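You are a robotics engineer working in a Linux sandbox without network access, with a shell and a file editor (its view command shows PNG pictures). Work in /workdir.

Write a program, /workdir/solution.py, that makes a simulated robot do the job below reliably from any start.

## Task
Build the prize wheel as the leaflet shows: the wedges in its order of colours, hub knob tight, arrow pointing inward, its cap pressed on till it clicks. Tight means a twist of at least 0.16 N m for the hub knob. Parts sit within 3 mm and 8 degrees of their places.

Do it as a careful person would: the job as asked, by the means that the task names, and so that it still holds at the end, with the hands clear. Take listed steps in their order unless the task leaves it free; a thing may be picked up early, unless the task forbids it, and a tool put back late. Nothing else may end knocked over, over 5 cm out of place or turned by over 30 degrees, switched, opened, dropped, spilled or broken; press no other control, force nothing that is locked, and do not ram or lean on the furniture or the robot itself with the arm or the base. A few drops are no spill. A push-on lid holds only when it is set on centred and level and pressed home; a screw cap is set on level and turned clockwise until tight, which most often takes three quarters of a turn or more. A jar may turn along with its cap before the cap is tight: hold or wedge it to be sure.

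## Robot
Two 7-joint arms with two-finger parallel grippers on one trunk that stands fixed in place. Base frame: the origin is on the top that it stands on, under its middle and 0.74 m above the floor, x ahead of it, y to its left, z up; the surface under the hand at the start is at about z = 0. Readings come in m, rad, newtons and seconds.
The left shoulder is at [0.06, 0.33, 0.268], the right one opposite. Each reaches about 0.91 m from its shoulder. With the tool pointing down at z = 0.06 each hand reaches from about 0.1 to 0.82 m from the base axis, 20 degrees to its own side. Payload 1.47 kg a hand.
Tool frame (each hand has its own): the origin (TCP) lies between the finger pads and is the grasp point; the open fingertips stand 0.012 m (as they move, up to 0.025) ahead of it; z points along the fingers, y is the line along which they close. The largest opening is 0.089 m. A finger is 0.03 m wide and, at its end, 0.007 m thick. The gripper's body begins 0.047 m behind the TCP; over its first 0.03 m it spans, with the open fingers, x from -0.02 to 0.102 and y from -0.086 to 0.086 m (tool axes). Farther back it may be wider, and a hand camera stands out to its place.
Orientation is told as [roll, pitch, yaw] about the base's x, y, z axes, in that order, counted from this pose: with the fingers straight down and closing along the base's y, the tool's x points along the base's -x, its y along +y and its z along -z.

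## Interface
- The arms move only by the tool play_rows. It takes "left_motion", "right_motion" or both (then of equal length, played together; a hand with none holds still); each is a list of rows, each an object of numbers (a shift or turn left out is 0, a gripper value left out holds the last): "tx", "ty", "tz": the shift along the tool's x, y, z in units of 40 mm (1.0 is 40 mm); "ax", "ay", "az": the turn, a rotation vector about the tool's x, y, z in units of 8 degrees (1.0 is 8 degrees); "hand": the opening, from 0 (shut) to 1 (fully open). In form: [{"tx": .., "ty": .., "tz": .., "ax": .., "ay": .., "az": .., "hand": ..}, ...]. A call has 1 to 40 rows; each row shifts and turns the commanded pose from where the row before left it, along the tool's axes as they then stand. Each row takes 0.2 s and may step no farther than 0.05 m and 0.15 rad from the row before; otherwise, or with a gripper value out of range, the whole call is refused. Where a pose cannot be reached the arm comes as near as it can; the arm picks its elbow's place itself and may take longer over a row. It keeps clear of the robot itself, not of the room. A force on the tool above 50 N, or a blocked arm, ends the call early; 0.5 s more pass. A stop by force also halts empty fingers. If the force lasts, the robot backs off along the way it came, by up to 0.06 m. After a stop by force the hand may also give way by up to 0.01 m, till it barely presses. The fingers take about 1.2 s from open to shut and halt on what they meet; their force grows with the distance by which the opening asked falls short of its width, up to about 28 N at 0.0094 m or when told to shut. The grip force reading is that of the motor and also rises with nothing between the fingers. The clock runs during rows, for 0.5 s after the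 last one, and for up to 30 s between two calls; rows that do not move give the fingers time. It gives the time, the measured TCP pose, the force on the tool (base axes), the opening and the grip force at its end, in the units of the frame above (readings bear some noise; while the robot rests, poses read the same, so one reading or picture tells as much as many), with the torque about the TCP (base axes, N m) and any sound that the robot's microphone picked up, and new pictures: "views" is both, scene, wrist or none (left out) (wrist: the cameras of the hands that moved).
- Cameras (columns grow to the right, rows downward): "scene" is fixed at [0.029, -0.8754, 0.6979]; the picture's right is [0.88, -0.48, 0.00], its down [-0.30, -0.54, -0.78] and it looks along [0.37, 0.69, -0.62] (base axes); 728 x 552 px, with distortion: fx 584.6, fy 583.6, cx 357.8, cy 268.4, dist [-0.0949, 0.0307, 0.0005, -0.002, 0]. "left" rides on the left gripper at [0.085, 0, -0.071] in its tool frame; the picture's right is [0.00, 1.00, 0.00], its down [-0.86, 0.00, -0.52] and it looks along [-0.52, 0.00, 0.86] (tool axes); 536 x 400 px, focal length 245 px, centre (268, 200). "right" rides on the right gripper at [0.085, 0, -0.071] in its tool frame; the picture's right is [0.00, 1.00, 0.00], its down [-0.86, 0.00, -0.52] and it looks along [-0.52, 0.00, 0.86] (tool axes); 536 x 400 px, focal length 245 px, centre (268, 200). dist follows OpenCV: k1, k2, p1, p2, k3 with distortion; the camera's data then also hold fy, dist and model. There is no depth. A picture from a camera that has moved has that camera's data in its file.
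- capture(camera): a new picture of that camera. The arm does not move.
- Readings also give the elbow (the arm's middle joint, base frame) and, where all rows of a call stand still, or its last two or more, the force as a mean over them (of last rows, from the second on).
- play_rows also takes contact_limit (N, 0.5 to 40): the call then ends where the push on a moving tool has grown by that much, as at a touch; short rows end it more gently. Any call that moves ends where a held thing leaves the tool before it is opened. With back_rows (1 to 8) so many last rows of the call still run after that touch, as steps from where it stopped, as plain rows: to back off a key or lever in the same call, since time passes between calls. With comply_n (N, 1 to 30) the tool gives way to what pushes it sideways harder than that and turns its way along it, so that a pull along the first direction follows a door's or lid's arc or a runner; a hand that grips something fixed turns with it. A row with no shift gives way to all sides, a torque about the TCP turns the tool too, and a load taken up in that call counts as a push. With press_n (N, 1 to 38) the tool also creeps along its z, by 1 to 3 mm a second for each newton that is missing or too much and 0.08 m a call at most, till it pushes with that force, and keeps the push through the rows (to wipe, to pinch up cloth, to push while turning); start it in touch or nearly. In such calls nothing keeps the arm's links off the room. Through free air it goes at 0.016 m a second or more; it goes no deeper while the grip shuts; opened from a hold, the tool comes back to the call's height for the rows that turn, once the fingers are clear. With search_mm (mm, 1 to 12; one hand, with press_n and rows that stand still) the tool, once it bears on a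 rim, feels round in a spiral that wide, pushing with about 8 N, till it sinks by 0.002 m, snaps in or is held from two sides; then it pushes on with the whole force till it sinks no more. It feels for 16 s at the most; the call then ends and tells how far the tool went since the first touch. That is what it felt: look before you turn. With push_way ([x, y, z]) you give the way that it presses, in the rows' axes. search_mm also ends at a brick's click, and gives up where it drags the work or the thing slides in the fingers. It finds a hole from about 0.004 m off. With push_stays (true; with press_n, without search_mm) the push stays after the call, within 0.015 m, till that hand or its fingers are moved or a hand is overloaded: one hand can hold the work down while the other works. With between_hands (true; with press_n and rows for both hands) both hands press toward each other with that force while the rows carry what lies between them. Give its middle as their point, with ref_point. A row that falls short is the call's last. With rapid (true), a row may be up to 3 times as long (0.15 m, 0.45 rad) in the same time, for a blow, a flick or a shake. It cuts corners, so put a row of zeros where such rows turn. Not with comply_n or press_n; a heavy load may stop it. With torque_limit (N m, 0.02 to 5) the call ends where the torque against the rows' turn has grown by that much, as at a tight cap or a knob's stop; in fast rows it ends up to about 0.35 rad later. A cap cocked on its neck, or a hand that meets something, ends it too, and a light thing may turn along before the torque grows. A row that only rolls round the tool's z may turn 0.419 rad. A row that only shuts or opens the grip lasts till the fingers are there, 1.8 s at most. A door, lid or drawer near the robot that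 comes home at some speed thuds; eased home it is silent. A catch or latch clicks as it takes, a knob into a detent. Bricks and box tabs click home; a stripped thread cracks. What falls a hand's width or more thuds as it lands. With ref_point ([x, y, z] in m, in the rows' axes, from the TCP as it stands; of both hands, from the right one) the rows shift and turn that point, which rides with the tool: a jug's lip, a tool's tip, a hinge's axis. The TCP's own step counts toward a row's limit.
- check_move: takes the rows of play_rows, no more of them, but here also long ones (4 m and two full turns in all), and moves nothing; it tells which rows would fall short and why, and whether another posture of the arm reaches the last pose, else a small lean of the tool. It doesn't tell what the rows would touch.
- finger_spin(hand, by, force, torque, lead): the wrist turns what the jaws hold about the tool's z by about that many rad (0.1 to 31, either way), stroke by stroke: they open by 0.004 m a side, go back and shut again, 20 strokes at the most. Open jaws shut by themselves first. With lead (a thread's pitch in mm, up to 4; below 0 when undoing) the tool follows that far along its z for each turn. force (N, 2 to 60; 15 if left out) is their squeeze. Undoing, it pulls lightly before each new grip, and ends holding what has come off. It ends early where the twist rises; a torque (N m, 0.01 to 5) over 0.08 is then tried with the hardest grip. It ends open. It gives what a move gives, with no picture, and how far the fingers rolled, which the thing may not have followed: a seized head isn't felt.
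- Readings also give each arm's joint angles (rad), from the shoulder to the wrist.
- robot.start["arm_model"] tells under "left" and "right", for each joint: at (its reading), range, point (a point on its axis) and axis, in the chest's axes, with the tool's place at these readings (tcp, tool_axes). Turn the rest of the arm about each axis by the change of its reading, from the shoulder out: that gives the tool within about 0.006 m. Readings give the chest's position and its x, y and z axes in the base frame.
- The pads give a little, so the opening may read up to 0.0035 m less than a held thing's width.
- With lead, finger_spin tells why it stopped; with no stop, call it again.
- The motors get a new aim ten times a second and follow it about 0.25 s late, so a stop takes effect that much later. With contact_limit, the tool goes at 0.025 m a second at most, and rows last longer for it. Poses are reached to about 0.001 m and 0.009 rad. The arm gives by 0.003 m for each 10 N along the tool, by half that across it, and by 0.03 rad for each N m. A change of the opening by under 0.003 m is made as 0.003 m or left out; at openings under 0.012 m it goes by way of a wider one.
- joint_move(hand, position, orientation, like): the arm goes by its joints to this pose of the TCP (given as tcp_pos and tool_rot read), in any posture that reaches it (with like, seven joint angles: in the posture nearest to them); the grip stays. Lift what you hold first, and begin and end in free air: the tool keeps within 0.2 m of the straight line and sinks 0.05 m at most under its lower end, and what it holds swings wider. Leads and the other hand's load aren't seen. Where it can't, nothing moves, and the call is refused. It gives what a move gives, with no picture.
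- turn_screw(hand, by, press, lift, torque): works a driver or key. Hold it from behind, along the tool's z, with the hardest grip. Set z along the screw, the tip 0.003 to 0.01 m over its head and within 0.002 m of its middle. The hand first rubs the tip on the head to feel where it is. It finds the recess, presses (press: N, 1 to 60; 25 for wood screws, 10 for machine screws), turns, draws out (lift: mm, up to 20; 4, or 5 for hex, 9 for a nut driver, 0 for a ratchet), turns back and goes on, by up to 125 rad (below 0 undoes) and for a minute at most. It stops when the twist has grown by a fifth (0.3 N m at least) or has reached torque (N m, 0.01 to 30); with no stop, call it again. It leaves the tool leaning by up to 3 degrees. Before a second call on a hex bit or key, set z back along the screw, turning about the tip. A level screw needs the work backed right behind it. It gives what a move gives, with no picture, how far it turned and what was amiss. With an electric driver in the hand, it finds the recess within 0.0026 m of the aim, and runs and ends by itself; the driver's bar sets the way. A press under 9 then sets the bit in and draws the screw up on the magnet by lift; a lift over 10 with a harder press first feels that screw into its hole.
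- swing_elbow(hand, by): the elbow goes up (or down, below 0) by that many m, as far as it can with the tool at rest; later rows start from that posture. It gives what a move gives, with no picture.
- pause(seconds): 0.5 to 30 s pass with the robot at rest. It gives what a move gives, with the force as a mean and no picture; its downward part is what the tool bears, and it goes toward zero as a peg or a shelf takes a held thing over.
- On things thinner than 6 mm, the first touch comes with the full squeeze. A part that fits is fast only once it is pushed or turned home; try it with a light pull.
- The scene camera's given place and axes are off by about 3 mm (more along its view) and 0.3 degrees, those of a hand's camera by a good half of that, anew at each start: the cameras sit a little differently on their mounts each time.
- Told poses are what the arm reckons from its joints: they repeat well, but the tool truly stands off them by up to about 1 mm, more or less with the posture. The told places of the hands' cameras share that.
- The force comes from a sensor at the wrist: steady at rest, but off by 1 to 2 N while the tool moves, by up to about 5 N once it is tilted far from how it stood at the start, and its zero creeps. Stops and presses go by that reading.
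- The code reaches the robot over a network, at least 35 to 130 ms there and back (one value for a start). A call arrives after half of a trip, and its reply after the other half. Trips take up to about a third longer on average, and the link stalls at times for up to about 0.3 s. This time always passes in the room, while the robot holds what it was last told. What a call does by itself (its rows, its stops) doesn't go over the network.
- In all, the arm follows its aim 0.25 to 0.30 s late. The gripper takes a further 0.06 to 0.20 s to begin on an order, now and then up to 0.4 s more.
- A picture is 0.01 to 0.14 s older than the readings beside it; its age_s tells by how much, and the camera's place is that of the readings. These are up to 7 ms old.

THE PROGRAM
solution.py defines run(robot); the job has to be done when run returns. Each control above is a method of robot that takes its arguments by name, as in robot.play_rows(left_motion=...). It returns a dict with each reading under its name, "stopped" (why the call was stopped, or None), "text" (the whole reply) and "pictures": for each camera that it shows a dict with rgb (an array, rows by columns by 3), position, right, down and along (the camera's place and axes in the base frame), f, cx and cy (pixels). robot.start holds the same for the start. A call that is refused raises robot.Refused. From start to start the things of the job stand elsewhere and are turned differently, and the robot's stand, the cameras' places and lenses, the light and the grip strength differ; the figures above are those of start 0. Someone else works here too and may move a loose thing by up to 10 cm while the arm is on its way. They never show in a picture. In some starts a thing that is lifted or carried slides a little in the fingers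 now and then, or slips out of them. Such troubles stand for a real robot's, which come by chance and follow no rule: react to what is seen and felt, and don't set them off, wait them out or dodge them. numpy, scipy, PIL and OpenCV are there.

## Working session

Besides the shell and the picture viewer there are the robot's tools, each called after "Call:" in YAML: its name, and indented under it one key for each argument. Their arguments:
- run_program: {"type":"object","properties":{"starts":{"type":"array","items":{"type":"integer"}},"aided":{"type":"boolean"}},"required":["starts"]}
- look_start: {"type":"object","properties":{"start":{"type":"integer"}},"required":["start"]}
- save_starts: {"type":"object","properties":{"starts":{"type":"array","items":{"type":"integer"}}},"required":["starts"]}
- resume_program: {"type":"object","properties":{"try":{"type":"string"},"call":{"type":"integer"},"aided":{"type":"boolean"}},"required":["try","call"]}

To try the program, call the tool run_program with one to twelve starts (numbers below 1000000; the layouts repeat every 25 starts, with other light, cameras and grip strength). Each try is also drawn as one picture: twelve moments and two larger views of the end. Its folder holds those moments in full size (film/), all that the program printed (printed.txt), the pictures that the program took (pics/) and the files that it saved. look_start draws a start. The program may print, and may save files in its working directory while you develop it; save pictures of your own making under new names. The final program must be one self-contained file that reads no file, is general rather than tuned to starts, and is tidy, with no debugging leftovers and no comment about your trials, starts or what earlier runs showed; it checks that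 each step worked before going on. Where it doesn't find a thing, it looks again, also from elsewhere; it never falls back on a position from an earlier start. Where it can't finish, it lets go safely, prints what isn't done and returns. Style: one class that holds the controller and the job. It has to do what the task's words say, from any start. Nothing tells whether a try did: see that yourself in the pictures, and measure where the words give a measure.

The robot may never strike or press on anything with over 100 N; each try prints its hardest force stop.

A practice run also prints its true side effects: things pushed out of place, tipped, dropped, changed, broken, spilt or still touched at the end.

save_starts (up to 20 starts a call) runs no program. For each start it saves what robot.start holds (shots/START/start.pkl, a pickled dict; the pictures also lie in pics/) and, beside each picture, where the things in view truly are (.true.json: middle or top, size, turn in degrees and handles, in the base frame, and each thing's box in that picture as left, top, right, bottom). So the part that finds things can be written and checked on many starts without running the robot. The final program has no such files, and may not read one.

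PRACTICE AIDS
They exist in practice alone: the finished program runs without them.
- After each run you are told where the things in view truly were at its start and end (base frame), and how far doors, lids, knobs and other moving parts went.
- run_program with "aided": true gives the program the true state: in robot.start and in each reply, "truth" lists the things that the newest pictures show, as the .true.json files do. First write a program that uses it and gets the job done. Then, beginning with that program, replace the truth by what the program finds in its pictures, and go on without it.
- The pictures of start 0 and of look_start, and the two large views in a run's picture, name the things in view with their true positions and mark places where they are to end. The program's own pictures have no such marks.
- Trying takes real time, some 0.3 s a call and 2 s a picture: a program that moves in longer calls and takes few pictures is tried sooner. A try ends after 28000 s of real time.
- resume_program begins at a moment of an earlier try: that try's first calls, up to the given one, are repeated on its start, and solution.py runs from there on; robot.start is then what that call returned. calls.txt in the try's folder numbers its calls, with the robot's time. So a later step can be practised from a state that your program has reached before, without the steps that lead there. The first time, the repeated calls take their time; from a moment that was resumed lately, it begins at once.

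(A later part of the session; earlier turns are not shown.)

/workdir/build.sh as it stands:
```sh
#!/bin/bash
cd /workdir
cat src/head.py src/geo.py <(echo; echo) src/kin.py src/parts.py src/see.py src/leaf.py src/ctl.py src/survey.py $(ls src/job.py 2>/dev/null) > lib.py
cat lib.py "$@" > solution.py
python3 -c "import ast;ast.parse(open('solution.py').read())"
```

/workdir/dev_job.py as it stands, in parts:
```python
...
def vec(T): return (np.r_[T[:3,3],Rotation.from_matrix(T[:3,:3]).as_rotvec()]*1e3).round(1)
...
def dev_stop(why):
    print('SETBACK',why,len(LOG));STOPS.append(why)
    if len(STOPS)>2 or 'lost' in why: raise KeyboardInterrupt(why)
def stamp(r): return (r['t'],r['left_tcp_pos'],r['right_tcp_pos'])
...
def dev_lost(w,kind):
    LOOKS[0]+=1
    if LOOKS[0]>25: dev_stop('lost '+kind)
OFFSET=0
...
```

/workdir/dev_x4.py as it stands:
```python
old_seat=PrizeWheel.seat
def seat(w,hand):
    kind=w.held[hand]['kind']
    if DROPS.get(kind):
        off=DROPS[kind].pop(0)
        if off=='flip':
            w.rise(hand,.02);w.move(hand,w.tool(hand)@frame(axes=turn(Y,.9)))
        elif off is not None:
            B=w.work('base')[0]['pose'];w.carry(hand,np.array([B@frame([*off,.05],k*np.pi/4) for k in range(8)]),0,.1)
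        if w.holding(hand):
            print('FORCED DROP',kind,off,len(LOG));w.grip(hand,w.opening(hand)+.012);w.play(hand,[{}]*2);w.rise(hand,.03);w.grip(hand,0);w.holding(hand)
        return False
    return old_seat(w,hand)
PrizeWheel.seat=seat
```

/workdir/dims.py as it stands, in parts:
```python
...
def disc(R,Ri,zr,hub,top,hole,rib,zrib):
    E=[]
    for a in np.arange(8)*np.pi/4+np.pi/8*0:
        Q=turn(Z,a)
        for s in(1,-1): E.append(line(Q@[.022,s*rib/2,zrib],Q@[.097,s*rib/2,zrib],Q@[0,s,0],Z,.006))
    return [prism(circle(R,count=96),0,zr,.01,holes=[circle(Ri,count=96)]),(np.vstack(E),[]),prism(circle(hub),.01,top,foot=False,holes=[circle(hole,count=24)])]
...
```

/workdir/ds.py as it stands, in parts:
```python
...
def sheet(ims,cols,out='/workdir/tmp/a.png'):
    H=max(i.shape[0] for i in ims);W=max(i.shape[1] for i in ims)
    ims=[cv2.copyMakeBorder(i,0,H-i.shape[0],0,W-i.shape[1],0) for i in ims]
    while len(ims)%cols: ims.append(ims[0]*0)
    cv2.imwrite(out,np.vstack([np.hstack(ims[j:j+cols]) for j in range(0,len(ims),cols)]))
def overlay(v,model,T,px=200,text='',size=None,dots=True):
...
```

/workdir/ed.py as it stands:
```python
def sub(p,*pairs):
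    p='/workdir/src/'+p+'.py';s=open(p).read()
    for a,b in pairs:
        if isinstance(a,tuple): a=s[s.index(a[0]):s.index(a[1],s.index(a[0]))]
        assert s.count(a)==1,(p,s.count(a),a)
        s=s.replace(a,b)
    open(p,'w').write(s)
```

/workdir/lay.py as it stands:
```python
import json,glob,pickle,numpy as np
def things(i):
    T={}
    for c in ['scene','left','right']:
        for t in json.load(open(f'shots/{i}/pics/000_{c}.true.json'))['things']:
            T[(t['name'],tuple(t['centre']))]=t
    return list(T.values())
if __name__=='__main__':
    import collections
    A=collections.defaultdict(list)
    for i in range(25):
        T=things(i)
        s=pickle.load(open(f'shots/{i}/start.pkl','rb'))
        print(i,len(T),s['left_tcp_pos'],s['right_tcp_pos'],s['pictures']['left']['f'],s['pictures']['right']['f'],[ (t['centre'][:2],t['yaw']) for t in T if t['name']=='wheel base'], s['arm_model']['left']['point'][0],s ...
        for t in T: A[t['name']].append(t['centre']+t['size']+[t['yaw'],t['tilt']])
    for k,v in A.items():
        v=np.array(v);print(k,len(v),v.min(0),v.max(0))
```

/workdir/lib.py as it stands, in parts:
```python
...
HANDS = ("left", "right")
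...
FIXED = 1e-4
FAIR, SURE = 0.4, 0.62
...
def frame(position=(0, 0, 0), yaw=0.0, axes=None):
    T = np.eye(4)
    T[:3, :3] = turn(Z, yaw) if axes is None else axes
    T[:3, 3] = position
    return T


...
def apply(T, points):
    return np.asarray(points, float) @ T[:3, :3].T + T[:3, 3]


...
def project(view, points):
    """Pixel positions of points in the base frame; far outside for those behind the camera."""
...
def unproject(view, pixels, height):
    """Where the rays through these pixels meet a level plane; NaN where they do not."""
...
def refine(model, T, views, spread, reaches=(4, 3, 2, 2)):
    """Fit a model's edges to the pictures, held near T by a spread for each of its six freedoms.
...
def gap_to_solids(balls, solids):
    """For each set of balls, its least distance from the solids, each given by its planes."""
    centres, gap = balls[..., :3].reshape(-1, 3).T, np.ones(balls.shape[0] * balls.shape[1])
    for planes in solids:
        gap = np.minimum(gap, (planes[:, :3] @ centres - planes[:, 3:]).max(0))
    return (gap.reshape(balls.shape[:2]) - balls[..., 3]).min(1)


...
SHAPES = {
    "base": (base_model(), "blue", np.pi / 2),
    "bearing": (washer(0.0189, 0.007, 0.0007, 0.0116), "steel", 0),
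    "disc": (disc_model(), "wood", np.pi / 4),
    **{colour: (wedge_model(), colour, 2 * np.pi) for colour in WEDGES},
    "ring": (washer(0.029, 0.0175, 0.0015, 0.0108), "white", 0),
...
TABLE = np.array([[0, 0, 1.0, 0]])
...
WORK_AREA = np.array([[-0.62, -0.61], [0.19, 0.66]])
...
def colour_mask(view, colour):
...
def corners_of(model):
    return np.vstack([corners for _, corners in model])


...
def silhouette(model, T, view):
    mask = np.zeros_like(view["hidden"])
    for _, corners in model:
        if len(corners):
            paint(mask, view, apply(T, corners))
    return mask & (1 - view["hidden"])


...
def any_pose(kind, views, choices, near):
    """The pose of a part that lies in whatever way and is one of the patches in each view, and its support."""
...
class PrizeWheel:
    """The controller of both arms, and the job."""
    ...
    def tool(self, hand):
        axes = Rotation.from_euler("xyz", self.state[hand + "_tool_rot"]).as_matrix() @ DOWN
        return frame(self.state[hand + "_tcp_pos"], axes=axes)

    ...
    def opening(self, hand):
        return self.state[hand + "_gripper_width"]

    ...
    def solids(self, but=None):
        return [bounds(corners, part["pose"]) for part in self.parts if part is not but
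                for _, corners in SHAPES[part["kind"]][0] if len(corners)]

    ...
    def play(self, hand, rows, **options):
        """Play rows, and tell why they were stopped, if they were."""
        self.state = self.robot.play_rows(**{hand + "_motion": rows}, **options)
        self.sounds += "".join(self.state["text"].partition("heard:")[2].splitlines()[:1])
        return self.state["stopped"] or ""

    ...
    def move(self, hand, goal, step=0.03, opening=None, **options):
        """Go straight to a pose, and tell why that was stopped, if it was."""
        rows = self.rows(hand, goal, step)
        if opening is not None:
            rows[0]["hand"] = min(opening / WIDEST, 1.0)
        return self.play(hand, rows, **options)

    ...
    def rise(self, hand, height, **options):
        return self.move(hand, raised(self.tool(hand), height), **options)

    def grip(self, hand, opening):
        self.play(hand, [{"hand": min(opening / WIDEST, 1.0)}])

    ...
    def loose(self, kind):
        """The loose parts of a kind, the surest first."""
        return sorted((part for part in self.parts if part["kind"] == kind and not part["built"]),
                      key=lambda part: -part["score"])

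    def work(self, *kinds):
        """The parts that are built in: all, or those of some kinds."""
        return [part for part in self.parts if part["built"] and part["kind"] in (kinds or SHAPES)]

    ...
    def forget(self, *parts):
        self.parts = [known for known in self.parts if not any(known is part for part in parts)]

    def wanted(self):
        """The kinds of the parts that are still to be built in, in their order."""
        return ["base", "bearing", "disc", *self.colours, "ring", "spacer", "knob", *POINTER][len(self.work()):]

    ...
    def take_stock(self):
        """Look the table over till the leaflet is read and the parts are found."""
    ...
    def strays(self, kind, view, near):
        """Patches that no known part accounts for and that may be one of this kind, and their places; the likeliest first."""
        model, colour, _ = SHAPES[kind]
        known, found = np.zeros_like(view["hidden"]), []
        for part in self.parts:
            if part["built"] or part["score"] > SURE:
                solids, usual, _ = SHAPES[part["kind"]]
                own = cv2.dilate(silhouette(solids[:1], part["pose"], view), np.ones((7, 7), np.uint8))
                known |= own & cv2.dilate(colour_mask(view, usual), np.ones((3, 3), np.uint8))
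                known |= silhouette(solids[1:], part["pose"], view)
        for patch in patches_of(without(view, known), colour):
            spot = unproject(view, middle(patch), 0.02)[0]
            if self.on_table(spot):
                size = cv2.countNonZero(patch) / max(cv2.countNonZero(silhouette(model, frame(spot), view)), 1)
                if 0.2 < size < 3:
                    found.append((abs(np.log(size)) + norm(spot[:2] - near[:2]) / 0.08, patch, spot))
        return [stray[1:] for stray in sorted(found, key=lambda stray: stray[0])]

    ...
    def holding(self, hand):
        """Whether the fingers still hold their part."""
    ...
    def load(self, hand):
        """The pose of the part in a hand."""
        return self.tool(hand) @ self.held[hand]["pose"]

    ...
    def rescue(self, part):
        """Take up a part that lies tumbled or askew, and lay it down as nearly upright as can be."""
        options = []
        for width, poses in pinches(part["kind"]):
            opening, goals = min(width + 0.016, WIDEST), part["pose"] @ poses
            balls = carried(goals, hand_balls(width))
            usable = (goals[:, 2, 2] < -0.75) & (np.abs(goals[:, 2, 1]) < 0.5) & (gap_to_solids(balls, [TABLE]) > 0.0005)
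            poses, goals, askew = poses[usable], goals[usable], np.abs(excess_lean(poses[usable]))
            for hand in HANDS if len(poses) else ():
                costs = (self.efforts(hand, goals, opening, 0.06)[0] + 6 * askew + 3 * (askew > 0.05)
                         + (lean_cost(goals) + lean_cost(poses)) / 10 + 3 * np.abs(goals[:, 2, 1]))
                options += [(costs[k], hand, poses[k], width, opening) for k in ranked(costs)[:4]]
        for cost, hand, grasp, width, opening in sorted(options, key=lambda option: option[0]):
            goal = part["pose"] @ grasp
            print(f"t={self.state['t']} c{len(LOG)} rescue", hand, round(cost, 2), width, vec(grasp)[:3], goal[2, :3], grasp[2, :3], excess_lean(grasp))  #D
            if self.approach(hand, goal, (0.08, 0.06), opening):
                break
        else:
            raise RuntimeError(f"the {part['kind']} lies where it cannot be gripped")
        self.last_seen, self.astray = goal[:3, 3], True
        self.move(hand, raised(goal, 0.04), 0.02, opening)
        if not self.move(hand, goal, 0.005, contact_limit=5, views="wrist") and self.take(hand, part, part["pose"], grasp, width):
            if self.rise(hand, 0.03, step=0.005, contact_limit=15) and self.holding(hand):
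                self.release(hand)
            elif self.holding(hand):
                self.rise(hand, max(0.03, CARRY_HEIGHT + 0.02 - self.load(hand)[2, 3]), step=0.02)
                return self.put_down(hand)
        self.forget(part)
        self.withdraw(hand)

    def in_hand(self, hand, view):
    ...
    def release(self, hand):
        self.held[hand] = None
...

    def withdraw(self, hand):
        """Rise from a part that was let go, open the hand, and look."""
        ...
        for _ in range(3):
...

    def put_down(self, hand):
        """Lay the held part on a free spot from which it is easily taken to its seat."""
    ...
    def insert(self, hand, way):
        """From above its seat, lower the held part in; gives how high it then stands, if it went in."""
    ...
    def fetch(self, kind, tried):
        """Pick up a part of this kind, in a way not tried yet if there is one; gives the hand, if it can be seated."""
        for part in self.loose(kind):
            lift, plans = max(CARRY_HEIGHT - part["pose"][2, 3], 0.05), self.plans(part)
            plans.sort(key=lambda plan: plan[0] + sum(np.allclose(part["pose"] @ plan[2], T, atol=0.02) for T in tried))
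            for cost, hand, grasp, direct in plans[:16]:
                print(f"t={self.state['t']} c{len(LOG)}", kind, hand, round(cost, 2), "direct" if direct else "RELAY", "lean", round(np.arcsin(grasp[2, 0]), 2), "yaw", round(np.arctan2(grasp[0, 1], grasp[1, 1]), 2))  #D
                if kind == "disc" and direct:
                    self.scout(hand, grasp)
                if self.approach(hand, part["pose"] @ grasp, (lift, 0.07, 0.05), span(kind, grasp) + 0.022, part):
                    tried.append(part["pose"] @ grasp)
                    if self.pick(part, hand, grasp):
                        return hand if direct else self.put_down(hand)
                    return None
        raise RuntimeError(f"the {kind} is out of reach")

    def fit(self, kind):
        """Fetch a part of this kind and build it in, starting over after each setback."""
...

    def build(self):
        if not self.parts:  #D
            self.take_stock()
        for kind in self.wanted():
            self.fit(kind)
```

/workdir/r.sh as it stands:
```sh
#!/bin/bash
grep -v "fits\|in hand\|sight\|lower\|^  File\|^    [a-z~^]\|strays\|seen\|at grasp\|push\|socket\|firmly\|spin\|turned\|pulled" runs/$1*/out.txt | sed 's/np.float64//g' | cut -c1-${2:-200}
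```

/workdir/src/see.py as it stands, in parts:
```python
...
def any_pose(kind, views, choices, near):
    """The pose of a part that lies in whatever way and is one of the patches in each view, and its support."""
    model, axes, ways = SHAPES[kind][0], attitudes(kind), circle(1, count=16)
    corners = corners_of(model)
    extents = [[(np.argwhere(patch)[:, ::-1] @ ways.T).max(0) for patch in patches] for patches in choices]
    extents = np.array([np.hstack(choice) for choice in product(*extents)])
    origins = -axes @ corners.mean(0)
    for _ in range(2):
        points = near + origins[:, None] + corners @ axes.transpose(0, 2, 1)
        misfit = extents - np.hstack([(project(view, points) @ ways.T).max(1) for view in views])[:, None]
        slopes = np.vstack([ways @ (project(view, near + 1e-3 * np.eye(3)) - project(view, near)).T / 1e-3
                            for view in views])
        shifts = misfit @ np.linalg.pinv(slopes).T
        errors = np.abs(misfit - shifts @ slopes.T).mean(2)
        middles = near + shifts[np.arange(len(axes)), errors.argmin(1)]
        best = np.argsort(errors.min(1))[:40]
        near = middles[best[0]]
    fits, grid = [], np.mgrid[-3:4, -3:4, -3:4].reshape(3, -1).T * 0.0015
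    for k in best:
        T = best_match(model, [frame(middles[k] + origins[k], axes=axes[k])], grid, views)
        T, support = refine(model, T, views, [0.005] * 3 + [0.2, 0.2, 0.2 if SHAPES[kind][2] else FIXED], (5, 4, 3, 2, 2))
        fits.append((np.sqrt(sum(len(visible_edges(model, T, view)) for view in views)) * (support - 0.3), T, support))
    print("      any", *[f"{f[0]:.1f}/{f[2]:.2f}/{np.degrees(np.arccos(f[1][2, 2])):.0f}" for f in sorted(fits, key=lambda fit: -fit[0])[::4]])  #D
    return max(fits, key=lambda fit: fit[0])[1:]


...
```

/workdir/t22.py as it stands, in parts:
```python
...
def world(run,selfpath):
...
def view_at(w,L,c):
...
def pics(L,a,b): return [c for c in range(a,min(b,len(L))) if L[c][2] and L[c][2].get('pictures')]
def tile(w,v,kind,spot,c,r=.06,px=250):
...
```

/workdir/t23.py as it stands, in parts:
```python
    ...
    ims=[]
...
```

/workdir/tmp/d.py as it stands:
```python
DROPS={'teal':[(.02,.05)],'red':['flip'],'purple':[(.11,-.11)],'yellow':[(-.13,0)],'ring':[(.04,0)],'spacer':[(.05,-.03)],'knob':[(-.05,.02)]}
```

```bash
cd /workdir && ./r.sh 028 170 | grep -v "shows"
```

```text
t=161.5 c1 yellow right 1.17 direct lean 0.0 yaw 0.39
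FORCED DROP yellow (-0.13, 0) 12
   LOST yellow [ 431.4  101.3  165.5 3109.4  448.6    0. ] 
   looked for yellow 20 [(0.85)] [[0.421, 0.182]]
      any 10.5/0.80/147 10.5/0.80/147 9.9/0.78/147 7.2/0.62/33 4.4/0.49/33 3.5/0.47/152 2.7/0.42/45 1.5/0.37/28 1.2/0.35/26 -0.9/0.26/103
   examined yellow 0.8 [  401.5   179.2    23.8  -318.3 -2846.6  -823.9] 147
t=200.3 c27 rescue left 15.64 0.0804 [-27.   10.5  -7.9] [-0.577 -0.212 -0.788] [0.924 0.    0.383] 0.8134954084936212
   put down [ 355.8 -350.7   27.4  777.  -325.7 -735.6] [ 355.4 -350.7   26.1  771.8 -325.2 -738. ] 42
   looked for yellow 45 [(0.85)] [[0.343, -0.321]]
      any 12.7/0.85/1 12.7/0.85/1 12.7/0.85/1 12.6/0.85/1 12.6/0.85/1 10.4/0.81/180 10.3/0.81/180 10.3/0.80/180 10.3/0.80/180 8.7/0.68/0
   examined yellow 0.85 [ 362.8 -338.6    0.3   -0.9   -9.  -668.8] 1
t=254.8 c53 yellow right 1.11 direct lean 0.0 yaw 0.39
t=286.2 c73 teal left 1.16 direct lean 0.0 yaw 0.39
FORCED DROP teal (0.02, 0.05) 84
   LOST teal [  463.9   -52.2   166.2 -3034.8   784.     11.7] 
   looked for teal 91 [(0.96)] [[0.466, -0.062]]
      any 10.5/0.87/19 9.4/0.86/160 2.7/0.44/28 1.7/0.39/31 0.8/0.34/35 0.6/0.33/20 0.3/0.32/10 -0.4/0.28/17 -0.5/0.27/174 -1.1/0.24/50
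   examined teal 0.87 [ 461.3  -37.3   50.4 -477.3    6.6 2789.8] 19
t=327.1 c98 rescue left 0.89 0.012 [-7.   0.  38.9] [ 0.325 -0.047 -0.944] [ 0.  0. -1.] 0.0
   put down [ 355.7 -250.9   -0.1    5.8    0.9 3138.2] [ 355.5 -250.7   -0.8    0.     0.  3141.6] 112
   looked for teal 115 [(0.96)] [[0.38, -0.247], [-0.006, -0.283]]
      any 13.8/0.89/0 13.8/0.89/0 12.3/0.88/180 12.3/0.88/180 12.3/0.88/180 3.0/0.45/156 2.2/0.41/153 1.7/0.38/161 0.5/0.33/158 -0.8/0.26/166
   examined teal 0.89 [ 355.3 -250.7   -0.1   -6.2   -3.8 3129.1] 0
t=371.2 c122 teal left 1.14 direct lean 0.0 yaw 0.39
t=396.6 c139 red right 1.41 direct lean 0.0 yaw 0.39
FORCED DROP red flip 152
   LOST red [  238.9   188.5   181.3 -2001.8 -1408.3  -977.1] 
   looked for red 160 [] [[0.26, 0.256]]
      any 15.6/0.99/0 15.6/0.99/0 15.6/0.99/0 15.6/0.99/0 15.5/0.99/0 15.5/0.99/0 13.8/0.99/179 13.8/0.99/179 13.8/0.99/179 4.5/0.51/14
   examined red 0.99 [  266.    235.8     0.4     4.2    -6.2 -1075.5] 0
t=444.0 c167 red right 1.51 direct lean 0.0 yaw 0.39
t=472.4 c184 purple right 1.48 direct lean 0.0 yaw 0.39
STOPPED 191 play_rows stopped in row 5 (right hand): the held thing left the tool; the commanded pose is now the measured one
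   LOST purple [ 131.7  102.3  125.7 3106.  -438.6   -2.6] 
   looked for purple 197 [] [[0.153, 0.112]]
      any 13.6/0.90/0 13.2/0.89/0 13.0/0.88/0 11.2/0.85/180 11.0/0.84/180 4.1/0.48/20 3.2/0.43/20 2.5/0.43/162 1.9/0.38/32 0.6/0.33/17
   examined purple 0.9 [  127.2   105.9    -0.1    10.5    -1.5 -2882.7] 0
t=503.2 c205 purple right 1.72 direct lean 0.0 yaw 0.39
FORCED DROP purple (0.11, -0.11) 220
   LOST purple [  294.9  -123.7   166.4  2507.4 -1881.7    13.8] 
   looked for purple 227 [] [[0.292, -0.156]]
      any 13.9/0.92/26 13.7/0.91/26 9.2/0.75/154 7.8/0.68/153 5.4/0.56/161 3.0/0.44/143 2.2/0.40/36 1.4/0.37/151 0.8/0.34/128 0.2/0.31/135
   examined purple 0.92 [ 270.2 -144.4   13.7   78.  -590.1 2511.2] 26
t=543.7 c234 rescue left 0.9 0.012 [-0.8  2.  39.8] [-0.248  0.011 -0.969] [ 0.195  0.    -0.981] 0.0
   put down [ 405.9 -251.5    0.1    4.8   -1.1 3140.3] [ 405.5 -250.8   -0.8    0.     0.  3141.6] 250
   looked for purple 253 [] [[0.433, -0.242]]
      any 12.6/0.83/0 12.6/0.83/0 12.6/0.83/0 12.6/0.83/0 10.7/0.80/180 10.6/0.80/180 10.6/0.80/180 9.5/0.74/179 3.5/0.45/16 2.4/0.42/147
   examined purple 0.83 [ 405.8 -251.3   -0.1   -5.2   -4.  3139.7] 0
t=594.2 c260 purple left 1.16 direct lean 0.0 yaw 0.39
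t=622.2 c279 yellow left 3.91 direct lean -0.35 yaw 0.0
t=648.5 c298 teal left 1.31 direct lean 0.0 yaw 0.0
t=676.6 c317 ring right 2.32 direct lean -0.35 yaw -2.36
FORCED DROP ring (0.04, 0) 327
   LOST ring [ 413.5  -67.5  158.9 2140.5 1926.2 -374.9] 
   looked for ring 334 [] [[0.414, -0.086]]
      any 10.2/0.83/0 10.2/0.83/0 2.3/0.42/16 1.6/0.39/88 1.3/0.37/31 0.9/0.35/34 0.6/0.33/41 0.4/0.32/26 0.2/0.31/90 -0.1/0.29/42
   examined ring 0.83 [409.4 -75.5  45.6  -1.    4.2   0.4] 0
t=714.0 c341 rescue right 0.44 0.058 [-2.8 -2.8 26. ] [ 0.192 -0.002 -0.981] [ 0.195  0.    -0.981] 0.0
   put down [355.7 199.8  -0.    1.2  -0.7  -1. ] [355.8 199.3  -1.5   0.    0.    0. ] 353
   looked for ring 356 [] [[0.363, 0.199]]
   looked for ring 362 [] [[0.334, 0.184]]
      any 8.3/0.83/0 8.2/0.83/1 8.2/0.83/0 3.0/0.49/14 1.5/0.40/25 0.9/0.36/37 0.7/0.35/35 0.4/0.33/20 0.3/0.32/93 -0.3/0.28/90
   examined ring 0.83 [356.8 199.4  -0.5  -2.7   6.6  -1.1] 0
t=765.0 c369 ring right 1.12 direct lean 0.0 yaw 0.79
t=795.1 c387 spacer right 0.31 direct lean 0.0 yaw 1.18
FORCED DROP spacer (0.05, -0.03) 396
   LOST spacer [ 380.9  -74.6  155.1 2701.5 1600.3    1.6] 
   looked for spacer 403 [] [[0.398, -0.084]]
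      any 9.7/0.86/0 9.6/0.86/0 9.5/0.85/0 3.0/0.47/21 1.9/0.41/23 1.4/0.38/36 0.8/0.35/87 0.6/0.34/22 0.2/0.31/74 -0.1/0.29/43
   examined spacer 0.86 [381.2 -73.6  46.   -5.1   1.6   0.8] 0
t=831.6 c410 rescue left 0.38 0.042 [ 2.7  6.5 28.9] [-0.005  0.    -1.   ] [ 0.  0. -1.] 0.0
   put down [405.9 198.8   0.2   4.1  -2.3  -0.2] [405.8 199.2  -1.    0.    0.    0. ] 424
   looked for spacer 427 [] [[0.403, 0.203]]
      any 9.9/0.87/0 9.8/0.87/1 9.7/0.87/1 9.7/0.86/1 9.7/0.86/1 5.5/0.62/10 3.1/0.48/23 1.7/0.41/59 1.5/0.39/59 0.9/0.35/37
   examined spacer 0.87 [405.5 198.7   0.4   1.8   3.4  -0.8] 0
t=874.6 c434 spacer left 0.18 direct lean 0.0 yaw -1.57
STOPPED 443 play_rows stopped in row 5 (left hand): the held thing left the tool; the commanded pose is now the measured one
   LOST spacer [  404.9   199.7   101.1 -2213.   2225.9    -0. ] 
   looked for spacer 448 [] [[0.404, 0.195]]
      any 9.9/0.87/1 9.8/0.87/1 9.7/0.86/1 9.7/0.86/1 9.6/0.86/1 9.6/0.86/1 2.7/0.46/22 1.1/0.36/44 0.7/0.34/44 0.1/0.30/59
   examined spacer 0.87 [406.2 198.2   0.1 -16.6  -3.2  -0.2] 1
t=903.5 c455 spacer left 0.2 direct lean 0.0 yaw 2.36
t=928.0 c471 knob left 1.4 direct lean 0.0 yaw -2.36
FORCED DROP knob (-0.05, 0.02) 482
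   LOST knob [  442.8    20.    166.5 -2960.3 -1036.5    -3.8] 
   looked for knob 489 [] [[0.453, -0.022], [0.079, 0.014], [0.078, 0.013]]
      any -1.3/0.19/124 -1.8/0.15/44 -1.9/0.12/123 -2.1/0.13/32 -2.3/0.13/105 -2.4/0.10/59 -2.5/0.10/67 -2.6/0.10/121 -3.7/0.10/74 -3.8/0.09/128
   examined knob 0.19 [  73.1   -3.    59.1 -799.6 2011.    12.3] 124
      any -1.4/0.20/132 -1.5/0.18/42 -1.8/0.14/103 -1.9/0.13/68 -2.0/0.14/17 -2.1/0.12/44 -2.3/0.12/96 -2.6/0.12/56 -3.2/0.10/123 -3.6/0.10/117
   examined knob 0.2 [  77.    11.    53.1 1567.4 1688.8   44.6] 132
   looked for knob 513 [] [[0.465, -0.004], [0.069, 0.009], [0.07, 0.008], [0.067, 0.008], [0.022, -0.25]]
   looked for knob 521 [] [[0.466, 0.061], [0.289, 0.036], [0.383, -0.156], [0.296, 0.03], [0.387, -0.157], [0.071, -0.016], [0.072, -0.018], [0.069, -0.017]]
      any 0.5/0.34/65 -1.1/0.23/120 -1.6/0.18/29 -2.0/0.15/37 -2.0/0.15/65 -2.4/0.12/19 -2.7/0.14/75 -2.9/0.13/112 -3.3/0.10/97 -3.7/0.09/156
   examined knob 0.34 [ 483.2  110.8   27.1 1129.1  -54.4 -110.8] 65
      any -1.0/0.24/62 -2.0/0.19/100 -2.8/0.12/1 -2.9/0.11/27 -3.1/0.15/118 -3.2/0.15/118 -3.3/0.09/30 -3.4/0.10/51 -3.7/0.12/92 -4.4/0.10/127
   examined knob 0.24 [  311.4    45.3   -22.1  -124.8 -1081.8     4.6] 62
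      any 1.3/0.38/71 -1.5/0.18/51 -1.8/0.16/52 -1.9/0.15/52 -2.0/0.14/44 -2.2/0.13/29 -2.3/0.11/3 -2.5/0.10/20 -2.8/0.08/17 -3.0/0.13/133
   examined knob 0.38 [  409.2   -91.4  -145.1 -1220.3   233.4    12.8] 71
   looked for knob 541 [] [[0.466, 0.112]]
   looked for knob 545 [] []
   looked for knob 547 [] [[0.15, 0.329], [0.28, 0.596], [0.281, 0.626], [0.314, 0.618]]
      any 3.5/0.46/149 2.7/0.46/57 2.4/0.44/48 2.2/0.44/48 2.2/0.43/44 2.0/0.43/19 1.9/0.42/19 1.8/0.41/38 1.6/0.40/22 1.4/0.39/35
   examined knob 0.46 [  302.6   611.2    -0.7 -1072.8 -2399.2   271.9] 149
      any 4.1/0.49/123 3.4/0.50/56 2.8/0.45/77 2.5/0.45/44 2.3/0.41/103 2.1/0.43/25 2.0/0.40/119 1.7/0.41/28 1.5/0.37/159 1.3/0.38/43
   examined knob 0.49 [ 284.5  631.5   20.3 2144.6 -182.3   79.2] 123
   looked for knob 568 [] [[0.067, -0.024], [0.13, 0.284], [0.068, -0.038], [-0.026, -0.332], [-0.023, -0.305], [-0.034, -0.356]]
      any -1.6/0.14/20 -2.0/0.08/31 -2.3/0.10/24 -2.4/0.07/48 -2.5/0.01/64 -2.5/0.07/13 -2.7/0.04/31 -2.9/0.08/132 -3.3/0.02/158 -3.7/0.04/97
   examined knob 0.14 [  45.4  -16.2  -18.4 -327.8  137.4   11.2] 20
   looked for knob 581 [] [[0.429, 0.591]]
      any 4.0/0.48/126 2.7/0.47/19 2.3/0.43/41 2.2/0.42/62 2.0/0.42/42 1.8/0.39/103 1.7/0.40/44 1.5/0.37/148 1.2/0.38/24 1.1/0.35/110
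   examined knob 0.48 [ 406.3  613.6  -15.6  407.7 2165.4   21.1] 126
   looked for knob 589 [] [[0.426, 0.076], [0.699, -0.39], [0.744, -0.621], [0.741, -0.624], [0.745, -0.619]]
      any 1.0/0.36/68 0.5/0.34/67 -0.4/0.27/4 -0.7/0.25/17 -0.9/0.24/112 -1.3/0.20/16 -1.4/0.19/29 -1.5/0.19/36 -2.0/0.19/147 -2.3/0.17/129
   examined knob 0.36 [ 424.6   76.   -34.2 1186.3  -53.4 -113. ] 68
   looked for knob 603 [] [[0.405, 0.606], [0.295, 0.62]]
      any 3.7/0.48/119 2.6/0.46/46 2.4/0.45/46 2.1/0.43/21 2.0/0.42/53 1.8/0.39/118 1.7/0.41/22 1.6/0.40/28 1.5/0.38/82 1.4/0.39/33
   examined knob 0.48 [ 414.1  614.5  -17.6 1848.   949.6   44.9] 119
   looked for knob 611 [] [[0.768, 0.227], [0.73, 0.223], [0.424, 0.582], [0.286, 0.59], [0.289, 0.567]]
      any 3.1/0.55/79 1.5/0.45/101 0.9/0.42/67 0.4/0.35/110 0.3/0.35/111 0.1/0.31/115 -0.1/0.29/153 -0.2/0.28/127 -0.4/0.26/51 -1.0/0.21/138
   examined knob 0.55 [ 671.3  207.8   46.5 1386.2  -32.   192.2] 79
Traceback (most recent call last):
RuntimeError: the knob lies where it cannot be gripped
```

```bash
cd /workdir && ls runs/028_start52/self* | tail -1; cat > t24.py <<'E'
from t23 import *
w,L=world('028_start52',sorted(glob.glob('runs/028_start52/self*'))[-1]);w.forget(*w.loose('knob'))
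ims=[tile(w,view_at(w,L,c),'knob',[.444,.021,.06],c,.07,280) for c in pics(L,489,493)+pics(L,513,526)[:3]]
sheet(ims,5)
v=view_at(w,L,pics(L,490,493)[0]);u=project(v,np.array([.444,.021,.07])).astype(int)
for k in ('hue','saturation','light','off table'): print(k,np.percentile(v[k][u[1]-10:u[1]+10,u[0]-10:u[0]+10],[10,50,90]))
E
python3 t24.py
```

```text
runs/028_start52/self575.pkl
hue [ 95.996 111.72  128.151]
saturation [0.068 0.08  0.091]
light [-1.399 -1.374 -1.347]
off table [0.159 0.178 0.201]
```

View /workdir/tmp/a.png

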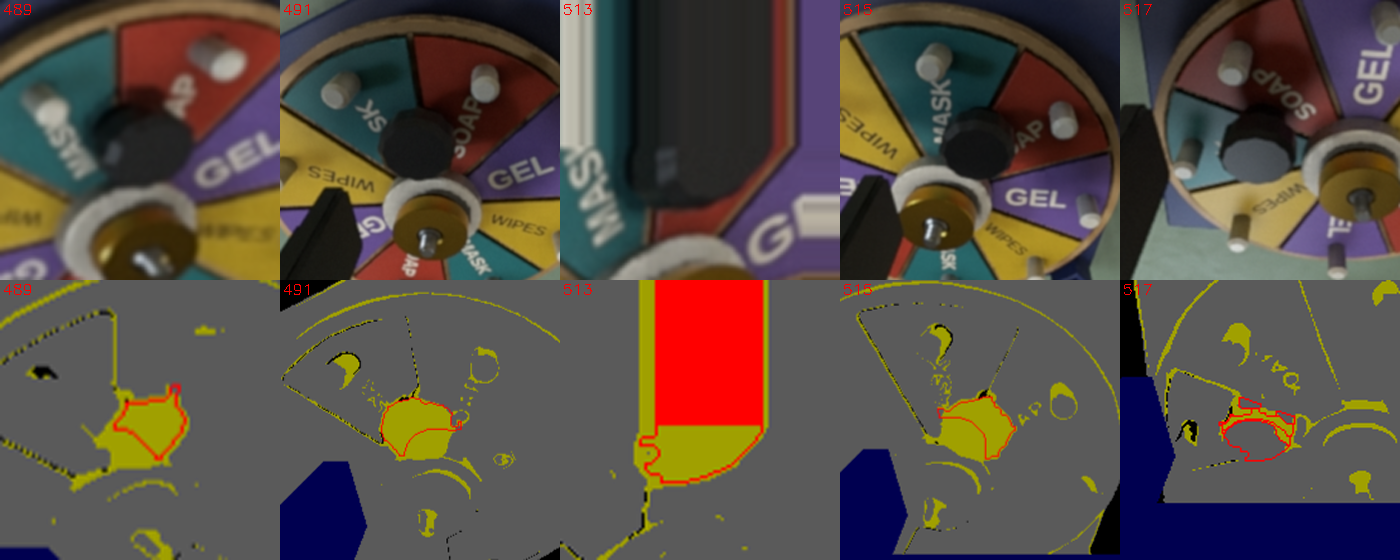

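```bash
cd /workdir && python3 - <<'E'
from ed import sub
sub('job',
('''                own = cv2.dilate(silhouette(solids[:1], part["pose"], view), np.ones((7, 7), np.uint8))
                known |= own & cv2.dilate(colour_mask(view, usual), np.ones((3, 3), np.uint8))
''','''                own = silhouette(solids[:1], part["pose"], view)
                known[grown(own, -3) > 0] = 0
                known |= grown(own, 3) & grown(colour_mask(view, usual), 1)
'''),
('''            spot = unproject(view, middle(patch), 0.02)[0]
            if self.on_table(spot):
''','''            spot = unproject(view, middle(patch), 0.055)[0]
            if not any(norm((spot - disc["pose"][:3, 3])[:2]) < 0.11 for disc in self.work("disc")):
                spot = unproject(view, middle(patch), 0.015)[0]
            if self.on_table(spot):
'''),
("if norm(there - spot) < 0.06]","if norm((there - spot)[:2]) < 0.06]"),
("            if support > 0.5:\n","            if support > SURE - 0.04 and apply(T, corners_of(SHAPES[kind][0]))[:, 2].min() > -0.005:\n"),
(('''    def on_table(self, point):''','''    def loose('''),''))
sub('survey',('''        cells = apply(self.leaflet, grid[(grid[:, 0] < -0.02) | (np.abs(grid[:, 1]) > 0.23)])
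        feet = np.array([[0, 0]] + [self.arms[hand]["shoulder"][:2] for hand in HANDS])
        return cells[(norm(cells[:, None, :2] - feet, axis=2).min(1) > 0.09) & (cells[:, 0] > 0.02)]
''','''        cells = apply(self.leaflet, grid[(grid[:, 0] < -0.02) | (np.abs(grid[:, 1]) > 0.23)])
        return np.array([cell for cell in cells if cell[0] > 0.02 and self.on_table(cell)])

    def on_table(self, point):
        """Whether a place lies where the kit is laid out, and not at the robot's own feet."""
        local = apply(inv(self.leaflet), point)[:2]
        feet = np.array([[0, 0]] + [self.arms[hand]["shoulder"][:2] for hand in HANDS])
        return (local > WORK_AREA[0]).all() and (local < WORK_AREA[1]).all() and norm(feet - point[:2], axis=1).min() > 0.09

'''))
sub('see',('''def middle(mask):''','''def grown(mask, by):
    """A mask grown by some pixels, or shrunk by them."""
    return (cv2.dilate if by > 0 else cv2.erode)(mask, np.ones((2 * abs(by) + 1,) * 2, np.uint8))


def middle(mask):'''))
E
./build.sh dev_job.py; python3 - <<'E'
import sys;sys.path.insert(0,'/workdir')
from t23 import *
import lay
# nearest that any kit part starts to a foot
m=[]
for i in range(25):
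    for t in things(i):
        if t['name'] in NAME: m.append((min(norm(np.array(t['centre'][:2])-f) for f in ([0,0],[.06,.33],[.06,-.33])).round(3),i,t['name']))
print(sorted(m)[:6])
w,L=world('028_start52',sorted(glob.glob('runs/028_start52/self*'))[-1]);w.forget(*w.loose('knob'))
for c in pics(L,489,526): print(c,[s[1].round(3).tolist() for s in w.strays('knob',view_at(w,L,c),np.array([.443,.02,0]))][:4])
import t23
V=[view_at(w,L,c) for c in (491,515,517)];spot=np.array([.445,.015,.055]);C=[[p for p,t in w.strays('knob',v,spot) if norm((t-spot)[:2])<.06][:3] for v in V];print([len(c) for c in C])
T,s=any_pose('knob',V,C,spot);print(lib.vec(T),s)
E
```

```text
[(np.float64(0.101), 9, 'pointer cap'), (np.float64(0.104), 13, 'pointer arrow'), (np.float64(0.107), 5, 'brass spacer'), (np.float64(0.112), 8, 'thrust bearing'), (np.float64(0.117), 24, 'keeper ring'), (np.float64(0.12), 3, 'purple wedge')]
489 [[0.445, 0.01, 0.055]]
491 [[0.438, 0.015, 0.055], [0.554, 0.008, 0.015], [0.497, 0.09, 0.015], [0.549, 0.005, 0.015]]
493 [[0.436, 0.027, 0.055], [0.432, 0.031, 0.055], [0.444, 0.022, 0.055], [0.554, -0.046, 0.015]]
495 [[0.447, 0.034, 0.055]]
497 [[0.09, -0.011, 0.015], [0.095, -0.013, 0.015], [0.066, 0.237, 0.015], [0.067, 0.232, 0.015]]
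500 [[0.123, -0.024, 0.015], [0.111, -0.031, 0.015], [0.077, 0.223, 0.015]]
503 [[0.093, 0.002, 0.015]]
505 [[0.09, -0.012, 0.015], [0.094, -0.014, 0.015], [0.133, 0.117, 0.015], [0.066, 0.236, 0.015]]
508 [[0.122, -0.024, 0.015], [0.162, 0.01, 0.015], [0.125, 0.067, 0.015], [0.111, -0.031, 0.015]]
511 [[0.093, 0.001, 0.015]]
513 [[0.444, 0.012, 0.055]]
515 [[0.441, 0.012, 0.055], [0.555, 0.04, 0.015], [0.479, 0.11, 0.015]]
517 [[0.433, 0.024, 0.055], [0.444, 0.022, 0.055], [0.445, 0.021, 0.055], [0.439, 0.022, 0.055]]
519 [[0.439, 0.031, 0.055], [0.55, -0.045, 0.015], [0.439, -0.037, 0.055], [0.544, -0.043, 0.015]]
521 [[0.448, 0.03, 0.055], [0.289, 0.041, 0.015], [0.385, -0.154, 0.015], [0.296, 0.034, 0.015]]
523 [[0.44, 0.028, 0.055], [0.488, 0.112, 0.015], [0.555, 0.029, 0.015]]
525 [[0.432, 0.019, 0.055], [0.442, 0.022, 0.055], [0.552, 0.023, 0.015], [0.558, 0.057, 0.015]]
[1, 1, 3]
      any 2.8/0.48/50 2.2/0.44/56 0.1/0.31/127 -0.5/0.28/148 -0.6/0.27/127 -0.8/0.26/112 -1.1/0.25/154 -1.2/0.24/123 -1.5/0.23/123 -1.9/0.21/138
[ 429.3   16.8   50.1 -188.1  853.2   87.8] 0.4834710743801653
```

```bash
cd /workdir && sed -i 's/axis=1).min() > 0.09/axis=1).min() > 0.08/' src/survey.py && ./build.sh dev_job.py && cat > t24.py <<'E'
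from t23 import *
w,L=world('028_start52',sorted(glob.glob('runs/028_start52/self*'))[-1]);w.forget(*w.loose('knob'))
cs=(491,493,495,515,517,519)
ims=[tile(w,view_at(w,L,c),'knob',[.444,.021,.06],c,.04,230) for c in cs]
V=[view_at(w,L,c) for c in cs];m=SHAPES['knob'][0]
T,s=refine(m,frame([.444,.021,.046]),V[:3],[.005]*3+[.2,.2,FIXED]);print(lib.vec(T),s)
T,s=refine(m,frame([.444,.021,.046]),V[3:],[.005]*3+[.2,.2,FIXED]);print(lib.vec(T),s)
ims=[np.vstack([a,overlay(v,m,T,230)]) for a,v in zip(ims,V)]
sheet(ims,6)
for VV in (V[:3],V[3:]):
  spot=np.array([.445,.015,.055]);C=[[p for p,t in w.strays('knob',v,spot) if norm((t-spot)[:2])<.06][:3] for v in VV];print([len(c) for c in C])
  T,s=any_pose('knob',VV,C,spot);print(lib.vec(T),s)
E
python3 t24.py
```

```text
[443.7  21.7  46.4  40.9  13.3  -0. ] 0.6816479400749064
[442.7  21.7  46.5  33.5  53.4  -0. ] 0.6716417910447762
[1, 3, 1]
      any 1.7/0.39/49 -0.1/0.30/143 -0.5/0.28/162 -0.7/0.27/121 -0.7/0.27/120 -0.9/0.26/154 -1.1/0.25/128 -1.5/0.23/127 -1.6/0.22/134 -2.1/0.20/131
[ 434.1   10.    51.8 -629.7  574.9   -1.9] 0.39274924471299094
[1, 3, 2]
      any 6.1/0.67/4 0.7/0.34/54 -0.1/0.30/96 -0.1/0.29/97 -0.3/0.29/140 -0.6/0.27/139 -0.7/0.26/134 -0.8/0.26/120 -1.0/0.25/136 -1.6/0.23/132
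[442.7  21.6  46.5  29.7  58.   -7.9] 0.6716417910447762
```

View /workdir/tmp/a.png

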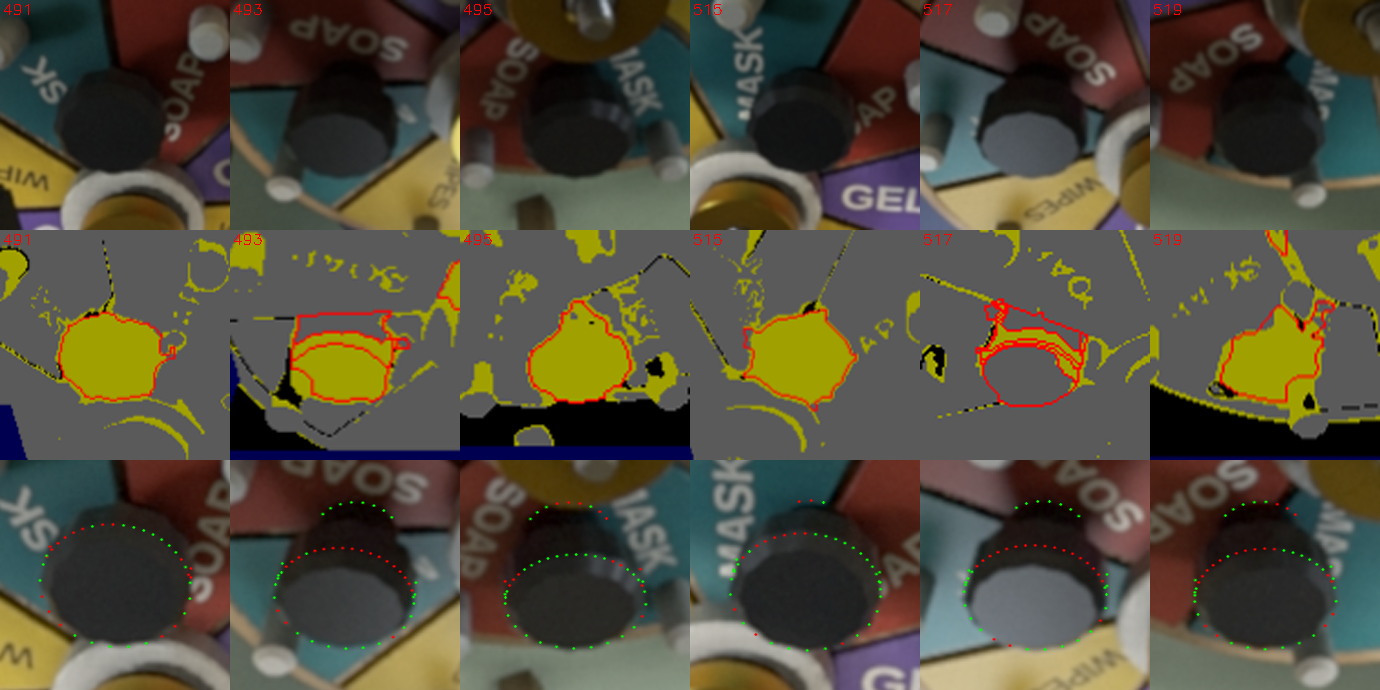

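```bash
cd /workdir && sed -i 's/best = np.argsort(errors.min(1))\[:40\]/best = np.argsort(errors.min(1))[:200]/; s/key=lambda fit: -fit\[0\])\[::4\]/key=lambda fit: -fit[0])[:40:4]/' src/see.py && ./build.sh dev_job.py && time python3 t24.py && python3 t23.py
```

```text
[443.7  21.7  46.4  40.9  13.3  -0. ] 0.6816479400749064
[442.7  21.7  46.5  33.5  53.4  -0. ] 0.6716417910447762
[1, 3, 1]
      any 6.3/0.69/2 6.1/0.67/3 2.7/0.47/24 2.4/0.45/25 1.8/0.41/59 1.6/0.40/57 1.6/0.40/55 1.5/0.39/57 1.2/0.36/53 1.1/0.37/43
[443.6  21.7  46.4  38.1  15.2  -4.4] 0.6865671641791045
[1, 3, 2]
      any 6.8/0.71/2 5.9/0.66/4 2.9/0.48/23 2.4/0.43/66 2.2/0.43/24 2.0/0.42/18 1.7/0.40/22 1.5/0.39/24 1.2/0.37/37 1.0/0.36/30
[443.1  21.5  46.6  26.   34.5   4.5] 0.7142857142857143
spacer [17, 19, 21] [2, 2, 2]
      any 9.6/0.86/1 9.5/0.85/1 9.5/0.85/1 9.4/0.85/2 9.3/0.84/2 9.3/0.84/2 8.3/0.78/3 5.9/0.64/11 3.7/0.52/27 3.3/0.49/26
[267.  -72.5  -0.7  17.9 -15.8  -1.7] 0.8576271186440678 2.3
knob [84, 86, 88] [3, 1, 3]
      any 7.9/0.75/61 7.7/0.75/61 3.3/0.52/31 2.9/0.48/40 2.8/0.48/36 2.7/0.48/12 2.6/0.46/47 2.5/0.45/37 2.4/0.44/56 2.3/0.43/47
[ 729.5 -347.8    9.6  516.8 -926.5  -52.7] 0.7541528239202658 5.2
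post [162, 164, 166] [1, 1, 1]
      any 11.0/0.89/89 10.9/0.89/89 10.8/0.88/89 10.3/0.85/89 7.1/0.68/91 6.4/0.64/90 4.8/0.55/82 3.6/0.49/84 3.4/0.48/88 3.1/0.46/104
[ 514.9  148.3    7.3  162.  1551.8 -164. ] 0.8908045977011494 4.9
real	0m12.494s
user	0m12.469s
sys	0m0.236s
```

```bash
cd /workdir && python3 - <<'E'
from ed import sub
sub('job',
('''                own = silhouette(solids[:1], part["pose"], view)
''','''                thin = [solid for solid in solids if len(solid[1]) and np.ptp(solid[1][:, 0]) < 0.015]
                own = silhouette(solids, part["pose"], view)
'''),
('silhouette(solids[1:], part["pose"], view)','silhouette(thin, part["pose"], view)'),
('''            if support > SURE - 0.04 and apply(T, corners_of(SHAPES[kind][0]))[:, 2].min() > -0.005:
''','''            corners = np.pad(apply(T, corners_of(SHAPES[kind][0])), [(0, 0), (0, 1)])
            borne = corners[:, 2].min() > -0.005 and gap_to_solids(corners[None], self.solids() + [TABLE])[0] < 0.008
            if support > SURE - 0.04 and borne:
'''),
('''        if self.holding(hand):
            raise RuntimeError(f"there is no place to lay the {kind} down")
''','''        if self.holding(hand):
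            self.rise(hand, -self.load(hand)[2, 3], step=0.005, contact_limit=3)
            self.last_seen, self.astray = self.load(hand)[:3, 3], True
            self.release(hand)
            self.withdraw(hand)
'''),
('''        raise RuntimeError(f"the {kind} is out of reach")
''','''        return self.rescue(self.loose(kind)[0])
'''),
('''            raise RuntimeError(f"the {part['kind']} lies where it cannot be gripped")''','''            raise RuntimeError(f"the {part['kind']} lies where it cannot be gripped")'''),
(('''    def build(self):''','''            self.fit(kind)'''),'''    def stand_clear(self):
        """Take both hands up from the work, and lay down what one of them still holds."""
        for hand in HANDS:
            height = 0.2 - self.tool(hand)[2, 3]
            stuck = height > 0 and self.rise(hand, height, step=0.01, contact_limit=10)
            if self.holding(hand) and stuck:
                self.release(hand)
                self.withdraw(hand)
            elif self.holding(hand):
                self.put_down(hand)

    def build(self):
        if not self.parts:  #D
            self.take_stock()
        for kind in self.wanted():
'''))
s=open('dev_x4.py').read()
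s+='''
old_settle=PrizeWheel.settle
def settle(w,hand,*a,**k):
    old_settle(w,hand,*a,**k)
    if w.held[hand] and sys._getframe(1).f_code.co_name=='insert' and HOVER.get(w.held[hand]['kind']):
        kind=w.held[hand]['kind'];off=HOVER[kind].pop(0);w.move(hand,frame(np.array(off)/1e3)@w.tool(hand))
        print('FORCED DROP at hover',kind,off,len(LOG));w.grip(hand,w.opening(hand)+.012);w.play(hand,[{}]*2);w.rise(hand,.06);w.grip(hand,0);w.holding(hand);raise Dropped
PrizeWheel.settle=settle
class Dropped(Exception): pass
old_insert=PrizeWheel.insert
def insert(w,*a):
    try: return old_insert(w,*a)
    except Dropped: return None
PrizeWheel.insert=insert
import sys
HOVER={};DROPS={}
'''
open('dev_x4.py','w').write(s)
E
echo "DROPS={'bearing':[(.06,.03)],'disc':[None]};HOVER={'bearing':[(0,0,0)],'disc':[(0,0,0)],'red':[(0,0,3)],'purple':[(4,3,3)],'ring':[(0,0,0)],'spacer':[(0,0,0)],'knob':[(0,0,0)],'post':[(0,0,0)],'arrow':[(0,0,0)],'cap':[(0,0,0)]}" > tmp/d.py; sed -i 's/len(STOPS)>2/len(STOPS)>4/; s/LOOKS\[0\]>25/LOOKS[0]>45/' dev_job.py; ./build.sh dev_job.py dev_x4.py tmp/d.py
```

```text
(no output)
```

Call:
run_program:
  starts: [0]
  aided: true

```text
start 0: the program ran to its end; ended at 557 s after 294 calls; force stops 0; side effects: none; picture: runs/029_start0/film.png
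truly, at the start (base frame, m): wheel base middle [0.414, -0.045, 0.042], turned -78.0 degrees; thrust bearing middle [0.422, -0.3, 0.006], turned 61.0 degrees; wheel disc middle [0.59, -0.381, 0.015], turned 79.0 degrees; teal wedge middle [0.378, 0.171, 0.013], turned -76.0 degrees; yellow wedge middle [0.177, 0.492, 0.013], turned -154.0 degrees; purple wedge middle [0.544, 0.268, 0.013], turned 179.0 degrees; red wedge middle [0.273, 0.298, 0.013], turned -6.0 degrees; teal wedge middle [0.535, 0.374, 0.013], turned 165.0 degrees; yellow wedge middle [0.156, 0.169, 0.013], turned 11.0 degrees; purple wedge middle [0.411, 0.297, 0.013], turned -162.0 degrees; red wedge middle [0.368, 0.504, 0.013], turned -98.0 degrees; keeper ring middle [0.155, -0.19, 0.006], turned 153.0 degrees; brass spacer middle [0.321, -0.236, 0.005], turned 4.0 degrees; pointer post middle [0.486, 0.157, 0.037], turned -58.0 degrees; pointer arrow middle [0.404, -0.533, 0.005], turned -116.0 degrees; hub knob middle [0.231, -0.299, 0.014], turned 12.0 degrees
truly, at the end (base frame, m): wheel base middle [0.414, -0.045, 0.042], turned -78.0 degrees; thrust bearing middle [0.413, -0.044, 0.074], turned -153.0 degrees; wheel disc middle [0.59, -0.381, 0.015], turned 79.0 degrees; teal wedge middle [0.378, 0.171, 0.013], turned -76.0 degrees; purple wedge middle [0.544, 0.268, 0.013], turned 179.0 degrees; red wedge middle [0.273, 0.298, 0.013], turned -6.0 degrees; teal wedge middle [0.535, 0.374, 0.013], turned 165.0 degrees; yellow wedge middle [0.156, 0.169, 0.013], turned 11.0 degrees; purple wedge middle [0.411, 0.297, 0.013], turned -162.0 degrees; red wedge middle [0.368, 0.504, 0.013], turned -98.0 degrees; keeper ring middle [0.155, -0.19, 0.006], turned 153.0 degrees; brass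 spacer middle [0.321, -0.236, 0.005], turned 4.0 degrees; pointer post middle [0.486, 0.157, 0.037], turned -58.0 degrees; pointer arrow middle [0.404, -0.533, 0.005], turned -116.0 degrees; hub knob middle [0.231, -0.299, 0.014], turned 12.0 degrees; pointer cap middle [0.456, -0.579, 0.008], turned 88.0 degrees
wall 805 cpu 71 built 1 ntimeError(f"the {kind} is not to be found")
RuntimeError: the bearing is not to be found
```

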